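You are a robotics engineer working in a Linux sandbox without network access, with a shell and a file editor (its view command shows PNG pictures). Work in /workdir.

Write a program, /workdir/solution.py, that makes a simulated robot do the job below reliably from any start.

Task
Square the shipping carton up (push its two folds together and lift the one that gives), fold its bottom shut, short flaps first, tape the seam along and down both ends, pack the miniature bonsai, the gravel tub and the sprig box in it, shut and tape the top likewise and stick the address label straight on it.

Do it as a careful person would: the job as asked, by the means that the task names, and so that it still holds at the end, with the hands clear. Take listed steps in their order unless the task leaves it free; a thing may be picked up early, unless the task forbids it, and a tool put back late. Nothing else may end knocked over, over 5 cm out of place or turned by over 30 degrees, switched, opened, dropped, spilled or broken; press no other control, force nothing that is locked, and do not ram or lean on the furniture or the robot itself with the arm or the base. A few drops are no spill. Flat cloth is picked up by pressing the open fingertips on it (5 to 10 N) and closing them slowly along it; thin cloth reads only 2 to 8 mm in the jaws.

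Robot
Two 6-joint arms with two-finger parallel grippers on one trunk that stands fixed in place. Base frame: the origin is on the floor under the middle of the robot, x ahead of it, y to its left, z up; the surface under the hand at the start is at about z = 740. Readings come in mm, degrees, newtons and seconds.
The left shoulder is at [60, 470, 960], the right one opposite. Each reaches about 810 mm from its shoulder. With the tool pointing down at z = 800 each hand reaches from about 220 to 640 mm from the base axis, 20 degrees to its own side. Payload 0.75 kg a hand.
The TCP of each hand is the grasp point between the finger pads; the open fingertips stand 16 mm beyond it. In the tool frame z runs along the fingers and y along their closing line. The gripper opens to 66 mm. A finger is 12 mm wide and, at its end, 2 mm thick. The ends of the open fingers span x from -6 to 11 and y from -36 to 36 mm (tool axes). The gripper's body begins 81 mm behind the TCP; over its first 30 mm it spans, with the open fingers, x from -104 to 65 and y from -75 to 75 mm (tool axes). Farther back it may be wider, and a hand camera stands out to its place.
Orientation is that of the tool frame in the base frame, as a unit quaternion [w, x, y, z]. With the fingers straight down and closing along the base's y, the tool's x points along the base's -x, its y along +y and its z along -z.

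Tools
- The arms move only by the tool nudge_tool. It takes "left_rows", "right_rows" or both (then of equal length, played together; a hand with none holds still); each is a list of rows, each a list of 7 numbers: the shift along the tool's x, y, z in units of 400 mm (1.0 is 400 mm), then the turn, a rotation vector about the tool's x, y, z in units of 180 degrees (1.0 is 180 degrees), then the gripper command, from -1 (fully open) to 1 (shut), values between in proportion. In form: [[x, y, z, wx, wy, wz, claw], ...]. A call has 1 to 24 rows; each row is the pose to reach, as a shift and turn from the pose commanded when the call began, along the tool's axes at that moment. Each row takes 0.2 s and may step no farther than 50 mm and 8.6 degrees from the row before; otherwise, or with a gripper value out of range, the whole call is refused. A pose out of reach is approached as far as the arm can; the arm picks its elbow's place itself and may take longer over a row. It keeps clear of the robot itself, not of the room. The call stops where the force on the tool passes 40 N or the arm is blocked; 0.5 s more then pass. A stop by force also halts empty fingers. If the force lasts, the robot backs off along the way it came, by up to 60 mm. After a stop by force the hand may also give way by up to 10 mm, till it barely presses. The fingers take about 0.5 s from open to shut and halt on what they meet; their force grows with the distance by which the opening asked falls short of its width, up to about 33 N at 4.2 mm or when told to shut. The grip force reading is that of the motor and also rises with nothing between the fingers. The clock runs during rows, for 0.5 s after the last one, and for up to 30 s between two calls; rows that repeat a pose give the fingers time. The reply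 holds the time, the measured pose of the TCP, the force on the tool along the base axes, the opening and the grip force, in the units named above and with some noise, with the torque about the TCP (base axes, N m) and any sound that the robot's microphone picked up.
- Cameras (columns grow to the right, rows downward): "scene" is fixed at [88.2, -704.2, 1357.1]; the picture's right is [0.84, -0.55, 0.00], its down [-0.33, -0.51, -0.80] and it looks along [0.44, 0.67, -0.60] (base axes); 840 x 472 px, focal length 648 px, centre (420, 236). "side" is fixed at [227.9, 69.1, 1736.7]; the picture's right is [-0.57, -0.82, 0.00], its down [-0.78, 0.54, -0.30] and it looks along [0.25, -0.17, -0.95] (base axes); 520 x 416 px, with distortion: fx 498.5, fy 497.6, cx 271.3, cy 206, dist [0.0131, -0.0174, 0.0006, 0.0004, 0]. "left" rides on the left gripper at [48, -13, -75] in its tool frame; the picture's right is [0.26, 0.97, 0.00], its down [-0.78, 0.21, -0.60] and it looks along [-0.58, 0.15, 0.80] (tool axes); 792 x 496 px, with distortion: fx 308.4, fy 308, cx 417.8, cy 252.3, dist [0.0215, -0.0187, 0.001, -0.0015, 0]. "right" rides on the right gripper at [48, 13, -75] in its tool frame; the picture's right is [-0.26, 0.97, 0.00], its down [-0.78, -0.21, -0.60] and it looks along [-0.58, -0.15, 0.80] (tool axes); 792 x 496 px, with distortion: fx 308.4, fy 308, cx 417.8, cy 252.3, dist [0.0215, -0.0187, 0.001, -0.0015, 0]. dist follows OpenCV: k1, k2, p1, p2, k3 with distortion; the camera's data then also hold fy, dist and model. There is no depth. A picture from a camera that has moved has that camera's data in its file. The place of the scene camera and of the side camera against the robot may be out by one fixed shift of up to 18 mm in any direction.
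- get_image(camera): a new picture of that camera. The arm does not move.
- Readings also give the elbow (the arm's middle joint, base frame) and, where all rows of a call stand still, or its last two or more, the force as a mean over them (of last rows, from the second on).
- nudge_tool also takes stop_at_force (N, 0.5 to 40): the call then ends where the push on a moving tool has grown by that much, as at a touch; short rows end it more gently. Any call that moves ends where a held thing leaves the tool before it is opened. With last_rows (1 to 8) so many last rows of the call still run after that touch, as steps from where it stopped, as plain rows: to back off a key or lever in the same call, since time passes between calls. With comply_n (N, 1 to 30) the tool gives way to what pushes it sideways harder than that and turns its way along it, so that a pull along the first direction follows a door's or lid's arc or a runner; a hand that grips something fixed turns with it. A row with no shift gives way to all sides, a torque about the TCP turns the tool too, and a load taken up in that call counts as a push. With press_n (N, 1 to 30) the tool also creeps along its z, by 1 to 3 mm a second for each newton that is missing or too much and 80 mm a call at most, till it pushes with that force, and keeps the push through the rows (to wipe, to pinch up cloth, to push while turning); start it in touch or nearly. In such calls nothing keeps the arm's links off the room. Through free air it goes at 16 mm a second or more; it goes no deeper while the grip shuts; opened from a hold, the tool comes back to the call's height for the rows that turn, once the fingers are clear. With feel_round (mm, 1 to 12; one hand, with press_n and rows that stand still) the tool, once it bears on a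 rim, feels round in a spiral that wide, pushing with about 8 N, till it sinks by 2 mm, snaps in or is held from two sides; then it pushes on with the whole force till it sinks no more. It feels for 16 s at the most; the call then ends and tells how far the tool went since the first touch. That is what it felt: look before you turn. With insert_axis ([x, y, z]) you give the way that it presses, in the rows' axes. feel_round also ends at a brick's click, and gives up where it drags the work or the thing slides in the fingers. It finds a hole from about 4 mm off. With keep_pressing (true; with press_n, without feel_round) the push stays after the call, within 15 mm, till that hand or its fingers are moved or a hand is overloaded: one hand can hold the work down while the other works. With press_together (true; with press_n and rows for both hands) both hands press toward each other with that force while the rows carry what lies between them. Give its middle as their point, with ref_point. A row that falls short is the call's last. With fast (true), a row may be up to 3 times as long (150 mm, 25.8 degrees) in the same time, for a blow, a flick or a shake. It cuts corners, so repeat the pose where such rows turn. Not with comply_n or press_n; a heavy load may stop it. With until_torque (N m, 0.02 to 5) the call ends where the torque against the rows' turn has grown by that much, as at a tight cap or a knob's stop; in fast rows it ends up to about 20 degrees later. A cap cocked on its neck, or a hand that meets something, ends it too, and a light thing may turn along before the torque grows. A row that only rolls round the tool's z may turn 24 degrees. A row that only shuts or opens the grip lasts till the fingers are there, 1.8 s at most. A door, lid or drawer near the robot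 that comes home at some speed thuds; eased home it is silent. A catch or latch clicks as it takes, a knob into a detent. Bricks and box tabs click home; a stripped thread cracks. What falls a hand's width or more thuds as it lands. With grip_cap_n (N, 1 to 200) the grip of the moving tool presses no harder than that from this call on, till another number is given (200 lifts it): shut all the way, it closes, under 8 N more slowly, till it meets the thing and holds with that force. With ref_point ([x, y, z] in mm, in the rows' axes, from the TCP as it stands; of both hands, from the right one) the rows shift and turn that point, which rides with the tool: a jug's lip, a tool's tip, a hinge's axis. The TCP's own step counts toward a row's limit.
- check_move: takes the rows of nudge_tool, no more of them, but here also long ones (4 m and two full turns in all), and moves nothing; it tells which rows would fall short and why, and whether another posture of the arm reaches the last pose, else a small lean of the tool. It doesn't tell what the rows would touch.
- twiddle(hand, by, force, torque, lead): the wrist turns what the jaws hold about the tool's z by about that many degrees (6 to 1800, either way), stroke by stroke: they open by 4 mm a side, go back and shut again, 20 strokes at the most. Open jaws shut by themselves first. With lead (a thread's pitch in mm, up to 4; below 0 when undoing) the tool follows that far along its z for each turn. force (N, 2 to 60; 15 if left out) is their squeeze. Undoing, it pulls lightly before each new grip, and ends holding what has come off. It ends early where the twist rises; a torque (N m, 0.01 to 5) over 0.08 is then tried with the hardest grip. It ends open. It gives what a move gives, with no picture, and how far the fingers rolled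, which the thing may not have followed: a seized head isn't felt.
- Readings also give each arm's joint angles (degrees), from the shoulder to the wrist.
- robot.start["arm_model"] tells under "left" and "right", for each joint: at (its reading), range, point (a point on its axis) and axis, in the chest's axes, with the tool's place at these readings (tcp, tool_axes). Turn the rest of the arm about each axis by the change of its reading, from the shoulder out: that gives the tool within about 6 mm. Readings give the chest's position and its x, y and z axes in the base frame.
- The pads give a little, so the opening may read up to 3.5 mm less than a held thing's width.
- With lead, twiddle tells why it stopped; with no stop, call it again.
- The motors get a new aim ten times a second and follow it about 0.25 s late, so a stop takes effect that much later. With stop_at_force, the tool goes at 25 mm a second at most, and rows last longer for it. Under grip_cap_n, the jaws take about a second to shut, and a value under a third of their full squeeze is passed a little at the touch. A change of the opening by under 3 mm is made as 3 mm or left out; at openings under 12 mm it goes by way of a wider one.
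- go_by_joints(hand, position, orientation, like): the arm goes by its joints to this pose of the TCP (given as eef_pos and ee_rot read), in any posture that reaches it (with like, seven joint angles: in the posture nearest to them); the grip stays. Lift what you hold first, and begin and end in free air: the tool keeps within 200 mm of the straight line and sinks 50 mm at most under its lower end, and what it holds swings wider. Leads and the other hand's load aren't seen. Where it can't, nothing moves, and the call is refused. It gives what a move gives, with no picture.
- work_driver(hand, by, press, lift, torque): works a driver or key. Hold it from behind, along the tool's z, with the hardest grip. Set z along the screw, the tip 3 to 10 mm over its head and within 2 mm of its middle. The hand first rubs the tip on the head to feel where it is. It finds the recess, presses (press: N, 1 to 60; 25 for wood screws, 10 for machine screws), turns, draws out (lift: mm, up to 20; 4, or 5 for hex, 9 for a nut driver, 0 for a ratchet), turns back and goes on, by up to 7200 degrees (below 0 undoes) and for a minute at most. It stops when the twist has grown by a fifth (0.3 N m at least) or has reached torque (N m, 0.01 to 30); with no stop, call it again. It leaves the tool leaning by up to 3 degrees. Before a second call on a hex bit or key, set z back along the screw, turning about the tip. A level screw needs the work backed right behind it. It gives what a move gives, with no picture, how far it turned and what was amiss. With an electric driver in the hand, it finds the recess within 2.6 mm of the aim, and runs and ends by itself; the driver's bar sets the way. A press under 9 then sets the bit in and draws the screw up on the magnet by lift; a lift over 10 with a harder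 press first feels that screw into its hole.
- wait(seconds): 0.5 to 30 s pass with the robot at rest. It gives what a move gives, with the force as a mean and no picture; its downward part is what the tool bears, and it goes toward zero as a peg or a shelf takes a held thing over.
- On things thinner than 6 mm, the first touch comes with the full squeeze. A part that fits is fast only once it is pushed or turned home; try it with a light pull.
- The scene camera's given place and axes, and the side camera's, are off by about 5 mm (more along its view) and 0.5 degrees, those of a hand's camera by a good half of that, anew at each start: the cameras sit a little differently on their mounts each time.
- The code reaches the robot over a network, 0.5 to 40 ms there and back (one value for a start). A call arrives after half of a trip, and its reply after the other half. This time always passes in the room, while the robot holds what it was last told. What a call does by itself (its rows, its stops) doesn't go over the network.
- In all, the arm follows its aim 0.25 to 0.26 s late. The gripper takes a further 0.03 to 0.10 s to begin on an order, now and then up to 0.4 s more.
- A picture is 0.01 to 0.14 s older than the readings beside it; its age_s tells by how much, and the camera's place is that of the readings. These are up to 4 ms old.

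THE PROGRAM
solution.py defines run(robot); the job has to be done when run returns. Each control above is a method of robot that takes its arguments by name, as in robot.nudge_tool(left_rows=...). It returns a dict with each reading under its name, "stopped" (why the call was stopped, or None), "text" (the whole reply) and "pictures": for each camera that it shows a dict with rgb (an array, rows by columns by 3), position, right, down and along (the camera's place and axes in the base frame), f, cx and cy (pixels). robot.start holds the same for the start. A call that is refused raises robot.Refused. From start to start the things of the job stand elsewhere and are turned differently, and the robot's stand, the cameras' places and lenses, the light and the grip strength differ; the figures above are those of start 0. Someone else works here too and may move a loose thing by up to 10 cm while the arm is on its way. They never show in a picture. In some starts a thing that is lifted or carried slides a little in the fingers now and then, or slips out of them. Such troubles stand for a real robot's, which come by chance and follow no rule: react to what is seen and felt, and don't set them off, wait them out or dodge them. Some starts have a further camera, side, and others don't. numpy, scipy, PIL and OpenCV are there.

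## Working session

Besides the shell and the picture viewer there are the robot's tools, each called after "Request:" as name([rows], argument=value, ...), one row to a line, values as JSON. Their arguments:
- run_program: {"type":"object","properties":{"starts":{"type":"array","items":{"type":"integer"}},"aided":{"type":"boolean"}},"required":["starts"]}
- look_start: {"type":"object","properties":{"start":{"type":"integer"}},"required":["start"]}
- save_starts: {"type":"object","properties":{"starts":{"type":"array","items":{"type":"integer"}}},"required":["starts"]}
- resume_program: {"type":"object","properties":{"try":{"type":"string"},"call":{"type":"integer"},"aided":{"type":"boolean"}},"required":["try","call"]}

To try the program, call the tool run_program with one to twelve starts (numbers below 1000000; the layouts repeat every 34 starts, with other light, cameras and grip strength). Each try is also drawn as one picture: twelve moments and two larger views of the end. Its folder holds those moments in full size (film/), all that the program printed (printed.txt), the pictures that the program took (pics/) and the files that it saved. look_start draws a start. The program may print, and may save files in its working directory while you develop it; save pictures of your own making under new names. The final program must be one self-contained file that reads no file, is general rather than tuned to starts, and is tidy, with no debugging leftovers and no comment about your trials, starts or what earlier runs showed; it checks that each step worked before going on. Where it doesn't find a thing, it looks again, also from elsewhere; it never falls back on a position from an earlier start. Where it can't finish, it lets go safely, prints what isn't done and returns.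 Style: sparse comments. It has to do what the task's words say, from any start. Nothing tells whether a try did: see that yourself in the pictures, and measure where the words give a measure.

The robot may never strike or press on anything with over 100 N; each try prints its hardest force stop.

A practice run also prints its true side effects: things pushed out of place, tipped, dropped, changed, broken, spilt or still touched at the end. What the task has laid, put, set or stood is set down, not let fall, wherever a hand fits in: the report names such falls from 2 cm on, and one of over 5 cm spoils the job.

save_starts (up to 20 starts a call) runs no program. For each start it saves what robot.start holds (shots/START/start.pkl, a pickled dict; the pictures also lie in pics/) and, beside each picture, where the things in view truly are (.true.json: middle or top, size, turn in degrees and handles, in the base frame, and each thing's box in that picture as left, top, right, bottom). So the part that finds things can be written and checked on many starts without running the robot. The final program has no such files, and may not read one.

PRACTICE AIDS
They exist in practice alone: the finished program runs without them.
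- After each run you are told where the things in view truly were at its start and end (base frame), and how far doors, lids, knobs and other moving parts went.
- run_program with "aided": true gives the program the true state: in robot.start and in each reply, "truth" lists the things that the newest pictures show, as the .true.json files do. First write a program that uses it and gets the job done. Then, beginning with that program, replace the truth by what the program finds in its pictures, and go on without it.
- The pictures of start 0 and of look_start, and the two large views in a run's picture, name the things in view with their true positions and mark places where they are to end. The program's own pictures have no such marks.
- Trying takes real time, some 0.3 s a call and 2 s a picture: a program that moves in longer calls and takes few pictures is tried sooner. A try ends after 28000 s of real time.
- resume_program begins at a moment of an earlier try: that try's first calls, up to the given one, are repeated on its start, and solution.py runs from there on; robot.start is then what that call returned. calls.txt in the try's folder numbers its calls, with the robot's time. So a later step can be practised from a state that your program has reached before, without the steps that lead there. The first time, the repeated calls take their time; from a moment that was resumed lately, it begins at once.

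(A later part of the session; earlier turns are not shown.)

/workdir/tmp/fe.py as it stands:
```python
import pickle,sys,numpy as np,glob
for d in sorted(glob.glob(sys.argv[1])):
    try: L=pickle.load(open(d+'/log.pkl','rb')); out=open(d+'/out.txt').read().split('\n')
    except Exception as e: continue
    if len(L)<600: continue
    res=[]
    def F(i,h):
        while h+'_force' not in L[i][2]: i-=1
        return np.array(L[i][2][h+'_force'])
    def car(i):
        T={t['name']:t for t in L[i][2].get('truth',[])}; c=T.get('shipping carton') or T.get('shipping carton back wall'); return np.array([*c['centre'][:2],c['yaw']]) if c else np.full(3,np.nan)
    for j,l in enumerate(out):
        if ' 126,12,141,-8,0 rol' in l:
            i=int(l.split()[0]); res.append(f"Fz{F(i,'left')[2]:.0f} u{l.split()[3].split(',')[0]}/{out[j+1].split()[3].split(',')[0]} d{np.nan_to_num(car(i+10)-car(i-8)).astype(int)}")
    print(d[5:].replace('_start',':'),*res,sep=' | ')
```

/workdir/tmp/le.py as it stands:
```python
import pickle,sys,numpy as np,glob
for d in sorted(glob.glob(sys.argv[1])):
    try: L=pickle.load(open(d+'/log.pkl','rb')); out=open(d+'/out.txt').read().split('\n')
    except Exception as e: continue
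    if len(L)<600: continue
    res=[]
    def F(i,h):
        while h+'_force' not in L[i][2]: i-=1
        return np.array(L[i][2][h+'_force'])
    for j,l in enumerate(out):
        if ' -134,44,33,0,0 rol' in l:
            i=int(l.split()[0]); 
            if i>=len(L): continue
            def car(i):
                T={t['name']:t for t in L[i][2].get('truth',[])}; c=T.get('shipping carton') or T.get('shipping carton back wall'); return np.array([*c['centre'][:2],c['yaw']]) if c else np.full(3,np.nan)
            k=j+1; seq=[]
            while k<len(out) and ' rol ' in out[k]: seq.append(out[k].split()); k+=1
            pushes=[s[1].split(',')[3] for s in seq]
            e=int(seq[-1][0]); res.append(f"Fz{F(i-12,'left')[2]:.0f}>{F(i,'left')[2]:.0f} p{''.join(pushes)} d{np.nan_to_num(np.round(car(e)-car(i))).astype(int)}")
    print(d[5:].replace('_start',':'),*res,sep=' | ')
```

Request:
run_program(starts=[29,30,32,33,44,46,47,62], aided=true)

```text
start 29: the program ran to its end; ended at 1276 s after 1068 calls; force stops 0; side effects: none; picture: runs/103_start29/film.png
truly, at the start (base frame, mm): shipping carton middle [416.0, -97.0, 742.0], turned -96.0 degrees; miniature bonsai middle [385.0, 78.0, 783.0], turned -136.0 degrees; shipping carton inside top [367.0, -93.0, 818.0], turned -96.0 degrees; gravel tub middle [288.0, 58.0, 771.0], turned 5.0 degrees; sprig box middle [320.0, 242.0, 757.0], turned 75.0 degrees; address label middle [555.0, 220.0, 815.0], turned -90.0 degrees; shipping carton left bottom flap middle [330.0, -54.0, 748.0], turned to 0.0 degrees (shut 90.0, open 0.0); shipping carton front bottom flap middle [323.0, -88.0, 742.0], turned to 0.0 degrees (shut 90.0, open 0.0); label feeder middle [581.0, 220.0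, 777.0], turned -90.0 degrees; shipping carton back bottom flap middle [308.0, -237.0, 751.0], turned to 0.0 degrees (shut 90.0, open 0.0); shipping carton left wall middle [419.0, -62.0, 748.0], turned to 2.0 degrees (shut 90.0, open 0.0); shipping carton right bottom flap middle [308.0, -273.0, 744.0], turned to -0.0 degrees (shut 90.0, open 0.0); shipping carton back wall middle [401.0, -247.0, 751.0], turned to 178.0 degrees (shut 90.0, open 0.0); shipping carton right wall middle [398.0, -282.0, 744.0], turned to 2.0 degrees (shut 90.0, open 0.0); shipping carton left top flap middle [509.0, -71.0, 748.0], turned to 0.0 degrees (shut 90.0, open 0.0); shipping carton front top flap middle [509.0, -107.0, 742.0], turned to 0.0 degrees (shut 90.0, open 0.0)
truly, at the end (base frame, mm): shipping carton middle [434.0, -124.0, 797.0], turned -49.0 degrees; miniature bonsai middle [382.0, -182.0, 786.0], turned 42.0 degrees; gravel tub middle [430.0, -235.0, 778.0], turned -173.0 degrees; sprig box middle [334.0, -129.0, 765.0], turned -51.0 degrees; address label middle [358.0, -188.0, 855.0], turned -140.0 degrees; shipping carton right top flap middle [425.0, -231.0, 849.0], turned to 90.0 degrees (shut 90.0, open 0.0); shipping carton back top flap middle [348.0, -202.0, 853.0], turned to 90.3 degrees (shut 90.0, open 0.0); shipping carton back wall middle [319.0, -227.0, 797.0], turned to 90.7 degrees (shut 90.0, open 0.0); shipping carton right wall middle [450.0, -260.0, 797.0], turned to 89.3 degrees (shut 90.0, open 0.0); red tape gun middle [467.0, -455.0, 769.0], turned 9.0 degrees; shipping carton front top flap middle [405.0, -150.0, 853.0], turned to 90.2 degrees (shut 90.0, open 0.0); shipping carton left top flap middle [329.0, -120.0, 849.0], turned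 to 90.0 degrees (shut 90.0, open 0.0); shipping carton back bottom flap middle [348.0, -202.0, 742.0], turned to 90.0 degrees (shut 90.0, open 0.0); label feeder middle [581.0, 220.0, 777.0], turned -90.0 degrees; shipping carton left wall middle [303.0, -91.0, 797.0], turned to 89.3 degrees (shut 90.0, open 0.0); shipping carton front bottom flap middle [405.0, -150.0, 742.0], turned to 90.0 degrees (shut 90.0, open 0.0)
truly, parts that move: shipping carton left bottom flap turns from 90 (shut) to 0 (open) degrees: 0 at the start, 0 to 141.5 on the way, 89.7 at the end; shipping carton front bottom flap turns from 90 (shut) to 0 (open) degrees: 0 at the start, -4.2 to 90.3 on the way, 90 at the end; shipping carton back bottom flap turns from 90 (shut) to 0 (open) degrees: 0 at the start, -6 to 90.3 on the way, 90 at the end; shipping carton left wall turns from 90 (shut) to 0 (open) degrees: 2 at the start, 2 to 135 on the way, 89.3 at the end; shipping carton right bottom flap turns from 90 (shut) to 0 (open) degrees: -0 at the start, -1.3 to 140.7 on the way, 89.7 at the end; shipping carton back wall turns from 90 (shut) to 0 (open) degrees: 178 at the start, 45 to 178 on the way, 90.7 at the end; shipping carton right wall turns from 90 (shut) to 0 (open) degrees: 2 at the start, 2 to 135 on the way, 89.3 at the end; shipping carton left top flap turns from 90 (shut) to 0 (open) degrees: 0 at the start, 0 to 141.3 on the way, 90 at the end

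start 30: the program ran to its end; ended at 1228 s after 1072 calls; force stops 0; side effects: none; picture: runs/103_start30/film.png
truly, at the start (base frame, mm): shipping carton middle [472.0, -110.0, 742.0], turned -62.0 degrees; miniature bonsai middle [386.0, 195.0, 783.0], turned -148.0 degrees; shipping carton inside top [428.0, -133.0, 818.0], turned -62.0 degrees; gravel tub middle [453.0, 99.0, 771.0], turned -15.0 degrees; sprig box middle [310.0, -11.0, 757.0], turned -109.0 degrees; address label middle [574.0, 124.0, 815.0], turned -118.0 degrees; shipping carton left bottom flap middle [376.0, -121.0, 748.0], turned to 0.0 degrees (shut 90.0, open 0.0); shipping carton front bottom flap middle [389.0, -154.0, 742.0], turned to 0.0 degrees (shut 90.0, open 0.0); label feeder middle [597.0, 112.0, 777.0], turned -118.0 degrees; shipping carton left wall middle [455.0, -79.0, 748.0], turned to 2.0 degrees (shut 90.0, open 0.0); shipping carton left top flap middle [534.0, -36.0, 748.0], turned to 0.0 degrees (shut 90.0, open 0.0); shipping carton back bottom flap middle [460.0, -286.0, 751.0], turned to 0.0 degrees (shut 90.0, open 0.0); shipping carton front top flap middle [554.0, -65.0, 742.0], turned to 0.0 degrees (shut 90.0, open 0.0); shipping carton back wall middle [543.0, -241.0, 751.0], turned to 178.0 degrees (shut 90.0, open 0.0); shipping carton right bottom flap middle [480.0, -315.0, 744.0], turned to -0.0 degrees (shut 90.0, open 0.0)
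truly, at the end (base frame, mm): shipping carton middle [436.0, -118.0, 797.0], turned -49.0 degrees; gravel tub middle [434.0, -225.0, 778.0], turned 115.0 degrees; sprig box middle [336.0, -123.0, 765.0], turned 128.0 degrees; address label middle [362.0, -180.0, 855.0], turned -139.0 degrees; shipping carton right top flap middle [428.0, -225.0, 849.0], turned to 90.0 degrees (shut 90.0, open 0.0); shipping carton back top flap middle [351.0, -195.0, 853.0], turned to 90.3 degrees (shut 90.0, open 0.0); shipping carton back wall middle [322.0, -221.0, 797.0], turned to 90.6 degrees (shut 90.0, open 0.0); shipping carton right wall middle [453.0, -253.0, 797.0], turned to 89.4 degrees (shut 90.0, open 0.0); shipping carton front top flap middle [408.0, -143.0, 853.0], turned to 90.2 degrees (shut 90.0, open 0.0); shipping carton left top flap middle [331.0, -114.0, 849.0], turned to 90.0 degrees (shut 90.0, open 0.0); red tape gun middle [521.0, -566.0, 769.0], turned 32.0 degrees; shipping carton back bottom flap middle [351.0, -195.0, 742.0], turned to 90.0 degrees (shut 90.0, open 0.0); shipping carton front bottom flap middle [408.0, -143.0, 742.0], turned to 90.0 degrees (shut 90.0, open 0.0); shipping carton left wall middle [305.0, -86.0, 797.0], turned to 89.4 degrees (shut 90.0, open 0.0); shipping carton left bottom flap middle [331.0, -114.0, 745.0], turned to 89.7 degrees (shut 90.0, open 0.0)
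truly, parts that move: shipping carton left bottom flap turns from 90 (shut) to 0 (open) degrees: 0 at the start, 0 to 141.6 on the way, 89.7 at the end; shipping carton front bottom flap turns from 90 (shut) to 0 (open) degrees: 0 at the start, -5.4 to 90.3 on the way, 90 at the end; shipping carton left wall turns from 90 (shut) to 0 (open) degrees: 2 at the start, 2 to 135 on the way, 89.4 at the end; shipping carton left top flap turns from 90 (shut) to 0 (open) degrees: 0 at the start, 0 to 141.5 on the way, 90 at the end; shipping carton back bottom flap turns from 90 (shut) to 0 (open) degrees: 0 at the start, -4.5 to 90.3 on the way, 90 at the end; shipping carton front top flap turns from 90 (shut) to 0 (open) degrees: 0 at the start, -45.3 to 90.3 on the way, 90.2 at the end; shipping carton back wall turns from 90 (shut) to 0 (open) degrees: 178 at the start, 45 to 178 on the way, 90.6 at the end; shipping carton right bottom flap turns from 90 (shut) to 0 (open) degrees: -0 at the start, -0 to 141.2 on the way, 89.7 at the end

start 32: the program ran to its end; ended at 706 s after 350 calls; force stops 2, the hardest at 48 N; side effects: none; picture: runs/103_start32/film.png
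truly, at the start (base frame, mm): miniature bonsai middle [324.0, -3.0, 783.0], turned -133.0 degrees; shipping carton inside top [494.0, -199.0, 818.0], turned -82.0 degrees; gravel tub middle [474.0, 196.0, 771.0], turned -79.0 degrees; sprig box middle [419.0, 4.0, 757.0], turned 110.0 degrees; address label middle [578.0, 82.0, 815.0], turned -74.0 degrees; shipping carton left bottom flap middle [450.0, -169.0, 748.0], turned to 0.0 degrees (shut 90.0, open 0.0); shipping carton front bottom flap middle [451.0, -205.0, 742.0], turned to 0.0 degrees (shut 90.0, open 0.0); label feeder middle [603.0, 89.0, 777.0], turned -74.0 degrees; shipping carton back bottom flap middle [471.0, -353.0, 751.0], turned to 0.0 degrees (shut 90.0, open 0.0); shipping carton left wall middle [539.0, -157.0, 748.0], turned to 2.0 degrees (shut 90.0, open 0.0)
truly, at the end (base frame, mm): shipping carton middle [551.0, -100.0, 742.0], turned -89.0 degrees; miniature bonsai middle [324.0, 288.0, 783.0], turned -107.0 degrees; shipping carton inside top [502.0, -101.0, 819.0], turned -89.0 degrees; gravel tub middle [478.0, 289.0, 771.0], turned -69.0 degrees; sprig box middle [560.0, 226.0, 757.0], turned 167.0 degrees; address label middle [583.0, 78.0, 815.0], turned -72.0 degrees; shipping carton right bottom flap middle [466.0, -287.0, 749.0], turned to 1.3 degrees (shut 90.0, open 0.0); shipping carton back bottom flap middle [461.0, -252.0, 759.0], turned to -1.3 degrees (shut 90.0, open 0.0); red tape gun middle [501.0, -598.0, 769.0], turned 35.0 degrees; shipping carton right wall middle [556.0, -285.0, 748.0], turned to 4.5 degrees (shut 90.0, open 0.0); shipping carton back wall middle [555.0, -249.0, 758.0], turned to 175.5 degrees (shut 90.0, open 0.0); shipping carton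 right top flap middle [645.0, -283.0, 748.0], turned to -0.0 degrees (shut 90.0, open 0.0)
truly, parts that move: shipping carton left bottom flap turns from 90 (shut) to 0 (open) degrees: 0 at the start, 0 to 0.4 on the way, 0.4 at the end; shipping carton front bottom flap turns from 90 (shut) to 0 (open) degrees: 0 at the start, -2.3 to 0 on the way, -0.4 at the end; shipping carton back bottom flap turns from 90 (shut) to 0 (open) degrees: 0 at the start, -1.3 to 0 on the way, -1.3 at the end; shipping carton left wall turns from 90 (shut) to 0 (open) degrees: 2 at the start, 2 to 17.7 on the way, 4.5 at the end; shipping carton right bottom flap turns from 90 (shut) to 0 (open) degrees: -0 at the start, -0 to 2.3 on the way, 1.3 at the end; shipping carton back wall turns from 90 (shut) to 0 (open) degrees: 178 at the start, 162.3 to 178 on the way, 175.5 at the end; shipping carton right wall turns from 90 (shut) to 0 (open) degrees: 2 at the start, 2 to 17.7 on the way, 4.5 at the end; shipping carton right top flap turns from 90 (shut) to 0 (open) degrees: -0 at the start, -0 to -0 on the way, -0 at the end

start 33: the program ran to its end; ended at 1254 s after 1077 calls; force stops 0; side effects: none; picture: runs/103_start33/film.png
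truly, at the start (base frame, mm): miniature bonsai middle [438.0, 100.0, 783.0], turned 51.0 degrees; shipping carton inside top [446.0, -94.0, 818.0], turned -96.0 degrees; gravel tub middle [361.0, 270.0, 771.0], turned -2.0 degrees; sprig box middle [332.0, 74.0, 757.0], turned -133.0 degrees; address label middle [558.0, 158.0, 815.0], turned -83.0 degrees; shipping carton left bottom flap middle [409.0, -55.0, 748.0], turned to 0.0 degrees (shut 90.0, open 0.0); shipping carton front bottom flap middle [402.0, -89.0, 742.0], turned to 0.0 degrees (shut 90.0, open 0.0); shipping carton back bottom flap middle [386.0, -238.0, 751.0], turned to 0.0 degrees (shut 90.0, open 0.0); shipping carton left wall middle [499.0, -64.0, 748.0], turned to 2.0 degrees (shut 90.0, open 0.0); shipping carton right bottom flap middle [387.0, -274.0, 744.0], turned to -0.0 degrees (shut 90.0, open 0.0); shipping carton back wall middle [480.0, -248.0, 751.0], turned to 178.0 degrees (shut 90.0, open 0.0); shipping carton right wall middle [476.0, -283.0, 744.0], turned to 2.0 degrees (shut 90.0, open 0.0); shipping carton left top flap middle [588.0, -73.0, 748.0], turned to 0.0 degrees (shut 90.0, open 0.0); shipping carton front top flap middle [589.0, -108.0, 742.0], turned to 0.0 degrees (shut 90.0, open 0.0); label feeder middle [584.0, 161.0, 777.0], turned -83.0 degrees; shipping carton back top flap middle [573.0, -258.0, 751.0], turned to 0.0 degrees (shut 90.0, open 0.0)
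truly, at the end (base frame, mm): miniature bonsai middle [393.0, -173.0, 786.0], turned -143.0 degrees; gravel tub middle [438.0, -226.0, 778.0], turned 157.0 degrees; sprig box middle [345.0, -118.0, 765.0], turned -49.0 degrees; address label middle [373.0, -179.0, 855.0], turned -137.0 degrees; shipping carton right top flap middle [433.0, -223.0, 849.0], turned to 90.0 degrees (shut 90.0, open 0.0); shipping carton back top flap middle [356.0, -193.0, 853.0], turned to 90.3 degrees (shut 90.0, open 0.0); shipping carton back wall middle [327.0, -218.0, 797.0], turned to 90.7 degrees (shut 90.0, open 0.0); shipping carton right wall middle [458.0, -251.0, 797.0], turned to 89.3 degrees (shut 90.0, open 0.0); red tape gun middle [482.0, -488.0, 769.0], turned 25.0 degrees; shipping carton front top flap middle [414.0, -141.0, 853.0], turned to 90.2 degrees (shut 90.0, open 0.0); shipping carton left top flap middle [337.0, -111.0, 849.0], turned to 90.0 degrees (shut 90.0, open 0.0); shipping carton back bottom flap middle [356.0, -193.0, 742.0], turned to 90.0 degrees (shut 90.0, open 0.0); shipping carton front bottom flap middle [414.0, -141.0, 742.0], turned to 90.0 degrees (shut 90.0, open 0.0); shipping carton left wall middle [311.0, -82.0, 797.0], turned to 89.3 degrees (shut 90.0, open 0.0); shipping carton left bottom flap middle [337.0, -111.0, 745.0], turned to 89.7 degrees (shut 90.0, open 0.0); label feeder middle [584.0, 161.0, 777.0], turned -83.0 degrees
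truly, parts that move: shipping carton left bottom flap turns from 90 (shut) to 0 (open) degrees: 0 at the start, 0 to 140.9 on the way, 89.7 at the end; shipping carton front bottom flap turns from 90 (shut) to 0 (open) degrees: 0 at the start, -4.5 to 90.3 on the way, 90 at the end; shipping carton back bottom flap turns from 90 (shut) to 0 (open) degrees: 0 at the start, -6.2 to 90.3 on the way, 90 at the end; shipping carton left wall turns from 90 (shut) to 0 (open) degrees: 2 at the start, 2 to 135 on the way, 89.3 at the end; shipping carton right bottom flap turns from 90 (shut) to 0 (open) degrees: -0 at the start, -0 to 141.3 on the way, 89.7 at the end; shipping carton back wall turns from 90 (shut) to 0 (open) degrees: 178 at the start, 45 to 178 on the way, 90.7 at the end; shipping carton right wall turns from 90 (shut) to 0 (open) degrees: 2 at the start, 2 to 135 on the way, 89.3 at the end; shipping carton left top flap turns from 90 (shut) to 0 (open) degrees: 0 at the start, 0 to 140.9 on the way, 90 at the end

start 44: the program ran to its end; ended at 1646 s after 1335 calls; force stops 0; side effects: none; picture: runs/103_start44/film.png
truly, at the start (base frame, mm): shipping carton middle [461.0, -112.0, 742.0], turned -60.0 degrees; miniature bonsai middle [484.0, 85.0, 783.0], turned 89.0 degrees; shipping carton inside top [418.0, -136.0, 818.0], turned -60.0 degrees; gravel tub middle [493.0, 175.0, 771.0], turned 119.0 degrees; sprig box middle [387.0, 175.0, 757.0], turned -105.0 degrees; address label middle [647.0, 114.0, 815.0], turned -65.0 degrees; shipping carton left bottom flap middle [366.0, -126.0, 748.0], turned to 0.0 degrees (shut 90.0, open 0.0); shipping carton front bottom flap middle [380.0, -158.0, 742.0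], turned to 0.0 degrees (shut 90.0, open 0.0); shipping carton left wall middle [444.0, -81.0, 748.0], turned to 2.0 degrees (shut 90.0, open 0.0); shipping carton back bottom flap middle [454.0, -288.0, 751.0], turned to 0.0 degrees (shut 90.0, open 0.0); shipping carton left top flap middle [522.0, -37.0, 748.0], turned to 0.0 degrees (shut 90.0, open 0.0); shipping carton front top flap middle [543.0, -65.0, 742.0], turned to 0.0 degrees (shut 90.0, open 0.0); shipping carton back wall middle [535.0, -242.0, 751.0], turned to 178.0 degrees (shut 90.0, open 0.0); shipping carton right bottom flap middle [474.0, -317.0, 744.0], turned to -0.0 degrees (shut 90.0, open 0.0); shipping carton right wall middle [553.0, -273.0, 744.0], turned to 2.0 degrees (shut 90.0, open 0.0); shipping carton back top flap middle [617.0, -196.0, 751.0], turned to 0.0 degrees (shut 90.0, open 0.0)
truly, at the end (base frame, mm): shipping carton middle [438.0, -117.0, 797.0], turned -48.0 degrees; miniature bonsai middle [388.0, -178.0, 787.0], turned -93.0 degrees; shipping carton inside top [380.0, -168.0, 748.0], turned -48.0 degrees; gravel tub middle [432.0, -226.0, 778.0], turned -116.0 degrees; sprig box middle [340.0, -124.0, 765.0], turned 131.0 degrees; address label middle [647.0, 114.0, 815.0], turned -65.0 degrees; shipping carton right top flap middle [429.0, -224.0, 849.0], turned to 90.0 degrees (shut 90.0, open 0.0); shipping carton back top flap middle [352.0, -195.0, 853.0], turned to 90.2 degrees (shut 90.0, open 0.0); shipping carton back wall middle [324.0, -220.0, 797.0], turned to 90.6 degrees (shut 90.0, open 0.0); shipping carton right wall middle [455.0, -252.0, 797.0], turned to 89.4 degrees (shut 90.0, open 0.0); shipping carton front top flap middle [409.0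, -143.0, 853.0], turned to 90.3 degrees (shut 90.0, open 0.0); shipping carton left top flap middle [332.0, -113.0, 849.0], turned to 90.0 degrees (shut 90.0, open 0.0); red tape gun middle [542.0, -494.0, 769.0], turned 5.0 degrees; shipping carton back bottom flap middle [352.0, -195.0, 742.0], turned to 90.0 degrees (shut 90.0, open 0.0); shipping carton front bottom flap middle [409.0, -143.0, 742.0], turned to 90.0 degrees (shut 90.0, open 0.0); shipping carton left wall middle [306.0, -85.0, 797.0], turned to 89.4 degrees (shut 90.0, open 0.0)
truly, parts that move: shipping carton left bottom flap turns from 90 (shut) to 0 (open) degrees: 0 at the start, 0 to 141.5 on the way, 89.7 at the end; shipping carton front bottom flap turns from 90 (shut) to 0 (open) degrees: 0 at the start, -2.7 to 90.3 on the way, 90 at the end; shipping carton left wall turns from 90 (shut) to 0 (open) degrees: 2 at the start, 2 to 135 on the way, 89.4 at the end; shipping carton back bottom flap turns from 90 (shut) to 0 (open) degrees: 0 at the start, -5.9 to 90.3 on the way, 90 at the end; shipping carton left top flap turns from 90 (shut) to 0 (open) degrees: 0 at the start, 0 to 141.2 on the way, 90 at the end; shipping carton front top flap turns from 90 (shut) to 0 (open) degrees: 0 at the start, -45.3 to 90.3 on the way, 90.3 at the end; shipping carton back wall turns from 90 (shut) to 0 (open) degrees: 178 at the start, 45 to 178 on the way, 90.6 at the end; shipping carton right bottom flap turns from 90 (shut) to 0 (open) degrees: -0 at the start, -0 to 141 on the way, 89.7 at the end

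start 46: the program ran to its end; ended at 1276 s after 1119 calls; force stops 0; side effects: none; picture: runs/103_start46/film.png
truly, at the start (base frame, mm): shipping carton middle [382.0, -193.0, 742.0], turned -58.0 degrees; miniature bonsai middle [443.0, 36.0, 783.0], turned -106.0 degrees; shipping carton inside top [340.0, -219.0, 818.0], turned -58.0 degrees; gravel tub middle [455.0, 122.0, 771.0], turned -158.0 degrees; sprig box middle [337.0, 117.0, 757.0], turned -10.0 degrees; address label middle [597.0, 152.0, 815.0], turned -120.0 degrees; shipping carton left wall middle [364.0, -163.0, 748.0], turned to 2.0 degrees (shut 90.0, open 0.0); shipping carton left bottom flap middle [287.0, -211.0, 748.0], turned to 0.0 degrees (shut 90.0, open 0.0); shipping carton front bottom flap middle [302.0, -243.0, 742.0], turned to 0.0 degrees (shut 90.0, open 0.0); shipping carton left top flap middle [440.0, -116.0, 748.0], turned to 0.0 degrees (shut 90.0, open 0.0); shipping carton front top flap middle [462.0, -144.0, 742.0], turned to 0.0 degrees (shut 90.0, open 0.0); shipping carton back wall middle [461.0, -321.0, 751.0], turned to 178.0 degrees (shut 90.0, open 0.0); shipping carton back bottom flap middle [381.0, -370.0, 751.0], turned to 0.0 degrees (shut 90.0, open 0.0); shipping carton back top flap middle [541.0, -271.0, 751.0], turned to 0.0 degrees (shut 90.0, open 0.0); shipping carton right wall middle [480.0, -351.0, 744.0], turned to 2.0 degrees (shut 90.0, open 0.0); label feeder middle [620.0, 139.0, 777.0], turned -120.0 degrees
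truly, at the end (base frame, mm): miniature bonsai middle [390.0, -165.0, 786.0], turned 75.0 degrees; shipping carton inside top [380.0, -160.0, 748.0], turned -47.0 degrees; gravel tub middle [436.0, -214.0, 778.0], turned 12.0 degrees; sprig box middle [336.0, -116.0, 765.0], turned -51.0 degrees; address label middle [360.0, -170.0, 855.0], turned -138.0 degrees; shipping carton right top flap middle [430.0, -215.0, 849.0], turned to 90.0 degrees (shut 90.0, open 0.0); shipping carton back top flap middle [352.0, -187.0, 853.0], turned to 90.3 degrees (shut 90.0, open 0.0); shipping carton back wall middle [324.0, -213.0, 797.0], turned to 90.4 degrees (shut 90.0, open 0.0); shipping carton right wall middle [456.0, -243.0, 797.0], turned to 89.6 degrees (shut 90.0, open 0.0); red tape gun middle [472.0, -537.0, 769.0], turned 24.0 degrees; shipping carton front top flap middle [408.0, -134.0, 853.0], turned to 90.2 degrees (shut 90.0, open 0.0); shipping carton left top flap middle [331.0, -106.0, 849.0], turned to 90.0 degrees (shut 90.0, open 0.0); shipping carton back bottom flap middle [352.0, -187.0, 742.0], turned to 90.0 degrees (shut 90.0, open 0.0); shipping carton front bottom flap middle [408.0, -134.0, 742.0], turned to 90.0 degrees (shut 90.0, open 0.0); shipping carton left wall middle [305.0, -78.0, 797.0], turned to 89.6 degrees (shut 90.0, open 0.0); shipping carton left bottom flap middle [331.0, -106.0, 745.0], turned to 89.7 degrees (shut 90.0, open 0.0)
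truly, parts that move: shipping carton left wall turns from 90 (shut) to 0 (open) degrees: 2 at the start, 2 to 135 on the way, 89.6 at the end; shipping carton left bottom flap turns from 90 (shut) to 0 (open) degrees: 0 at the start, 0 to 141.5 on the way, 89.7 at the end; shipping carton front bottom flap turns from 90 (shut) to 0 (open) degrees: 0 at the start, -5.1 to 90.3 on the way, 90 at the end; shipping carton left top flap turns from 90 (shut) to 0 (open) degrees: 0 at the start, 0 to 141.2 on the way, 90 at the end; shipping carton front top flap turns from 90 (shut) to 0 (open) degrees: 0 at the start, -46.1 to 90.3 on the way, 90.2 at the end; shipping carton back wall turns from 90 (shut) to 0 (open) degrees: 178 at the start, 45 to 178 on the way, 90.4 at the end; shipping carton back bottom flap turns from 90 (shut) to 0 (open) degrees: 0 at the start, -6.3 to 90.3 on the way, 90 at the end; shipping carton back top flap turns from 90 (shut) to 0 (open) degrees: 0 at the start, -44.8 to 90.3 on the way, 90.3 at the end

start 47: the program ran to its end; ended at 1343 s after 1105 calls; force stops 0; side effects: none; picture: runs/103_start47/film.png
truly, at the start (base frame, mm): miniature bonsai middle [481.0, 183.0, 783.0], turned -5.0 degrees; shipping carton inside top [453.0, -19.0, 818.0], turned -97.0 degrees; gravel tub middle [566.0, 172.0, 771.0], turned -169.0 degrees; sprig box middle [383.0, 285.0, 757.0], turned 50.0 degrees; address label middle [536.0, 313.0, 815.0], turned -61.0 degrees; shipping carton back bottom flap middle [391.0, -162.0, 751.0], turned to 0.0 degrees (shut 90.0, open 0.0); shipping carton front bottom flap middle [409.0, -13.0, 742.0], turned to 0.0 degrees (shut 90.0, open 0.0); shipping carton left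 bottom flap middle [417.0, 21.0, 748.0], turned to 0.0 degrees (shut 90.0, open 0.0); shipping carton right bottom flap middle [391.0, -198.0, 744.0], turned to -0.0 degrees (shut 90.0, open 0.0); shipping carton back wall middle [485.0, -173.0, 751.0], turned to 178.0 degrees (shut 90.0, open 0.0); shipping carton left wall middle [506.0, 11.0, 748.0], turned to 2.0 degrees (shut 90.0, open 0.0); shipping carton right wall middle [481.0, -208.0, 744.0], turned to 2.0 degrees (shut 90.0, open 0.0); shipping carton back top flap middle [578.0, -184.0, 751.0], turned to 0.0 degrees (shut 90.0, open 0.0); shipping carton front top flap middle [595.0, -35.0, 742.0], turned to 0.0 degrees (shut 90.0, open 0.0); shipping carton left top flap middle [595.0, 0.0, 748.0], turned to 0.0 degrees (shut 90.0, open 0.0); shipping carton right top flap middle [570.0, -218.0, 744.0], turned to -0.0 degrees (shut 90.0, open 0.0)
truly, at the end (base frame, mm): shipping carton middle [435.0, -114.0, 797.0], turned -48.0 degrees; miniature bonsai middle [383.0, -174.0, 786.0], turned 147.0 degrees; shipping carton inside top [377.0, -165.0, 748.0], turned -48.0 degrees; gravel tub middle [431.0, -226.0, 778.0], turned -69.0 degrees; sprig box middle [334.0, -122.0, 765.0], turned -51.0 degrees; address label middle [363.0, -180.0, 855.0], turned -139.0 degrees; shipping carton right top flap middle [426.0, -221.0, 849.0], turned to 90.0 degrees (shut 90.0, open 0.0); shipping carton back top flap middle [349.0, -191.0, 853.0], turned to 90.3 degrees (shut 90.0, open 0.0); shipping carton back wall middle [320.0, -217.0, 797.0], turned to 90.2 degrees (shut 90.0, open 0.0); shipping carton right wall middle [452.0, -249.0, 797.0], turned to 89.8 degrees (shut 90.0, open 0.0); shipping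 carton front top flap middle [406.0, -140.0, 853.0], turned to 90.2 degrees (shut 90.0, open 0.0); shipping carton left top flap middle [328.0, -110.0, 849.0], turned to 90.0 degrees (shut 90.0, open 0.0); label feeder middle [559.0, 326.0, 777.0], turned -61.0 degrees; shipping carton back bottom flap middle [349.0, -191.0, 742.0], turned to 90.0 degrees (shut 90.0, open 0.0); red tape gun middle [591.0, -400.0, 769.0], turned 1.0 degrees; shipping carton front bottom flap middle [406.0, -140.0, 742.0], turned to 90.0 degrees (shut 90.0, open 0.0)
truly, parts that move: shipping carton back bottom flap turns from 90 (shut) to 0 (open) degrees: 0 at the start, -6.6 to 90.3 on the way, 90 at the end; shipping carton front bottom flap turns from 90 (shut) to 0 (open) degrees: 0 at the start, -3.6 to 90.3 on the way, 90 at the end; shipping carton left bottom flap turns from 90 (shut) to 0 (open) degrees: 0 at the start, 0 to 140.7 on the way, 89.7 at the end; shipping carton right bottom flap turns from 90 (shut) to 0 (open) degrees: -0 at the start, -3.4 to 141.6 on the way, 89.7 at the end; shipping carton back wall turns from 90 (shut) to 0 (open) degrees: 178 at the start, 46.1 to 178 on the way, 90.2 at the end; shipping carton left wall turns from 90 (shut) to 0 (open) degrees: 2 at the start, 2 to 133.9 on the way, 89.8 at the end; shipping carton right wall turns from 90 (shut) to 0 (open) degrees: 2 at the start, 2 to 133.9 on the way, 89.8 at the end; shipping carton back top flap turns from 90 (shut) to 0 (open) degrees: 0 at the start, -46.1 to 90.3 on the way, 90.3 at the end

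start 62: the program ran to its end; ended at 1230 s after 1088 calls; force stops 0; side effects: none; picture: runs/103_start62/film.png
truly, at the start (base frame, mm): shipping carton middle [397.0, -230.0, 742.0], turned -93.0 degrees; miniature bonsai middle [422.0, -22.0, 783.0], turned 123.0 degrees; shipping carton inside top [347.0, -227.0, 818.0], turned -93.0 degrees; gravel tub middle [349.0, 168.0, 771.0], turned 180.0 degrees; sprig box middle [312.0, 10.0, 757.0], turned -19.0 degrees; address label middle [589.0, 32.0, 815.0], turned -102.0 degrees; label feeder middle [614.0, 27.0, 777.0], turned -102.0 degrees; shipping carton left bottom flap middle [309.0, -190.0, 748.0], turned to 0.0 degrees (shut 90.0, open 0.0); shipping carton left wall middle [399.0, -195.0, 748.0], turned to 2.0 degrees (shut 90.0, open 0.0); shipping carton front bottom flap middle [303.0, -225.0, 742.0], turned to 0.0 degrees (shut 90.0, open 0.0); shipping carton left top flap middle [488.0, -199.0, 748.0], turned to 0.0 degrees (shut 90.0, open 0.0); shipping carton back bottom flap middle [296.0, -375.0, 751.0], turned to 0.0 degrees (shut 90.0, open 0.0); shipping carton back wall middle [389.0, -380.0, 751.0], turned to 178.0 degrees (shut 90.0, open 0.0); shipping carton front top flap middle [491.0, -235.0, 742.0], turned to 0.0 degrees (shut 90.0, open 0.0); shipping carton right bottom flap middle [298.0, -410.0, 744.0], turned to -0.0 degrees (shut 90.0, open 0.0); shipping carton back top flap middle [483.0, -384.0, 751.0], turned to 0.0 degrees (shut 90.0, open 0.0)
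truly, at the end (base frame, mm): shipping carton middle [438.0, -126.0, 797.0], turned -50.0 degrees; miniature bonsai middle [386.0, -184.0, 786.0], turned -53.0 degrees; shipping carton inside top [379.0, -175.0, 748.0], turned -50.0 degrees; gravel tub middle [429.0, -234.0, 778.0], turned 4.0 degrees; sprig box middle [334.0, -129.0, 765.0], turned -49.0 degrees; address label middle [365.0, -190.0, 855.0], turned -140.0 degrees; shipping carton right top flap middle [426.0, -232.0, 849.0], turned to 90.0 degrees (shut 90.0, open 0.0); shipping carton back top flap middle [350.0, -201.0, 853.0], turned to 90.3 degrees (shut 90.0, open 0.0); shipping carton back wall middle [321.0, -226.0, 797.0], turned to 90.7 degrees (shut 90.0, open 0.0); shipping carton right wall middle [451.0, -261.0, 797.0], turned to 89.3 degrees (shut 90.0, open 0.0); shipping carton front top flap middle [408.0, -150.0, 853.0], turned to 90.2 degrees (shut 90.0, open 0.0); shipping carton left top flap middle [332.0, -119.0, 849.0], turned to 90.0 degrees (shut 90.0, open 0.0); shipping carton back bottom flap middle [350.0, -201.0, 742.0], turned to 90.0 degrees (shut 90.0, open 0.0); shipping carton left wall middle [307.0, -90.0, 797.0], turned to 89.3 degrees (shut 90.0, open 0.0); shipping carton front bottom flap middle [408.0, -150.0, 742.0], turned to 90.0 degrees (shut 90.0, open 0.0); shipping carton left bottom flap middle [332.0, -119.0, 745.0], turned to 89.7 degrees (shut 90.0, open 0.0)
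truly, parts that move: shipping carton left bottom flap turns from 90 (shut) to 0 (open) degrees: 0 at the start, 0 to 141.2 on the way, 89.7 at the end; shipping carton left wall turns from 90 (shut) to 0 (open) degrees: 2 at the start, 2 to 135 on the way, 89.3 at the end; shipping carton front bottom flap turns from 90 (shut) to 0 (open) degrees: 0 at the start, -4.1 to 90.3 on the way, 90 at the end; shipping carton left top flap turns from 90 (shut) to 0 (open) degrees: 0 at the start, -0.9 to 141.1 on the way, 90 at the end; shipping carton back bottom flap turns from 90 (shut) to 0 (open) degrees: 0 at the start, -6.7 to 90.3 on the way, 90 at the end; shipping carton back wall turns from 90 (shut) to 0 (open) degrees: 178 at the start, 45 to 178 on the way, 90.7 at the end; shipping carton front top flap turns from 90 (shut) to 0 (open) degrees: 0 at the start, -45.4 to 90.3 on the way, 90.2 at the end; shipping carton right bottom flap turns from 90 (shut) to 0 (open) degrees: -0 at the start, -0.1 to 141 on the way, 89.8 at the end
```

```bash
cd /workdir && for d in runs/103_start*; do echo "== $d"; ./out $(basename $d) 'Trouble|^[a-z_]+:[0-9]|review|Not done|right gun' 150 | grep -v '^#' | head -14; done; python3 tmp/le.py 'runs/103_start*'; python3 tmp/fe.py 'runs/103_start*'
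```

```text
== runs/103_start29
== runs/103_start30
== runs/103_start32
Trouble in the step "open the carton": the right hand cannot reach [ 556. -380.  832.]
open_tube:1051 push_folds:1031 approach:741 go:736 travel:283
204 review <548,-97,-88.0 s5.0L 0,0,0,0> 89 |T kb-1 rb1
Trouble in the step "open the carton": the right hand cannot reach [ 557. -383.  832.]
open_tube:1051 push_folds:1031 approach:741 go:736 travel:283
240 review <548,-100,-88.2 s5.5L 0,0,0,0> 89 |T 551,-100 y-89 t0 kb-1 rb1
Trouble in the step "open the carton": stopped in row 1 (left hand): the force on the tool passed its limit at 40 N (the readings are from after the s
open_tube:1051 push_folds:1032 settle:234 play:204 check:213
285 review <547,-99,-88.0 s4.9L 0,0,0,0> 90 |T kb-1 rb1
Trouble in the step "open the carton": stopped in row 1 (left hand): the force on the tool passed its limit at 48 N (the readings are from after the s
open_tube:1051 push_folds:1032 settle:234 play:204 check:213
327 review <548,-96,-88.2 s5.6L 0,0,0,0> 89 |T 551,-100 y-89 t0 kb-1 rb1
Trouble in the step "open the carton": the right hand cannot reach [ 557. -383.  832.]
open_tube:1051 push_folds:1031 approach:741 go:736 travel:283
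== runs/103_start33
== runs/103_start44
Trouble in the step "put the tape gun back again": stopped in row 14 (right hand): the held thing left the tool; the commanded pose is now the measure
put_gun:1120 travel:293 play:204 check:213
1003 review <375,-171,-48.1 s90.5B 95,95,86,90> 95 |T 382,-170 y-48 t90 kt90 ft90 lt90 lw89 rt90
Trouble in the step "put the tape gun back again": stopped in row 7 (right hand): the held thing left the tool; the commanded pose is now the measured
put_gun:1120 move:220 play:204 check:213
1045 review <374,-170,-48.5 s90.3B 95,95,81,90> 92 |T 381,-168 y-48 t90 kt90 ft90 lt90 lw89 rt90
1051 right gun tape gun 521,-402,-57 510,-497,5.9
Trouble in the step "stick the label on": the label is not in the hand
stick_label:1370
1138 review <374,-170,-48.5 s90.3B 95,95,82,90> 93 |T 381,-168 y-48 t90 kt90 ft90 lt90 lw89 rt90
Trouble in the step "stick the label on": the label is not in the hand
stick_label:1370
1190 review <374,-170,-48.5 s90.4B 95,95,82,90> 94 |T 381,-168 y-48 t90 kt90 ft90 lt90 lw89 rt90
Trouble in the step "stick the label on": the label is not in the hand
== runs/103_start46
== runs/103_start47
Trouble in the step "put the tape gun back again": the tape gun is not back in its place
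put_gun:1124
1023 review <378,-170,-48.5 s89.9B 95,95,86,95> 91 |T 378,-166 y-48 t90 kt90 ft90 lt90 lw90 rt90
== runs/103_start62
103:29 | Fz20>27 p24887 d[ 0 -1  0] | Fz20>17 p246887 d[0 1 0]
103:30 | Fz19>26 p2468887 d[ 0 -1  0] | Fz19>22 p24887 d[0 0 0]
103:33 | Fz17>26 p246887 d[0 0 0] | Fz16>21 p246887 d[0 0 0]
103:44 | Fz11>24 p2468887 d[11 -5  4] | Fz20>25 p24887 d[0 0 0]
103:46 | Fz21>32 p246887 d[0 0 0] | Fz22>26 p246887 d[0 0 0]
103:47 | Fz17>25 p2468887 d[ 9 -3  2] | Fz21>25 p2468887 d[ 0 -1  0]
103:62 | Fz14>26 p24887 d[ 0 -1  0] | Fz20>24 p24887 d[0 0 0]
103:29 | Fz16 u122/122 d[0 3 1] | Fz21 u126/126 d[0 0 0]
103:30 | Fz21 u127/127 d[0 0 0] | Fz21 u126/127 d[0 0 0]
103:33 | Fz17 u127/124 d[2 4 0] | Fz21 u128/129 d[0 0 0]
103:44 | Fz22 u124/124 d[-1  1  0] | Fz19 u124/124 d[-1  1  0]
103:46 | Fz22 u125/124 d[0 0 1] | Fz14 u123/124 d[-1  1  0]
103:47 | Fz15 u122/122 d[2 3 1] | Fz14 u124/123 d[-1  2  0]
103:62 | Fz16 u123/124 d[2 3 1] | Fz17 u124/124 d[ 0  1 -1]
```

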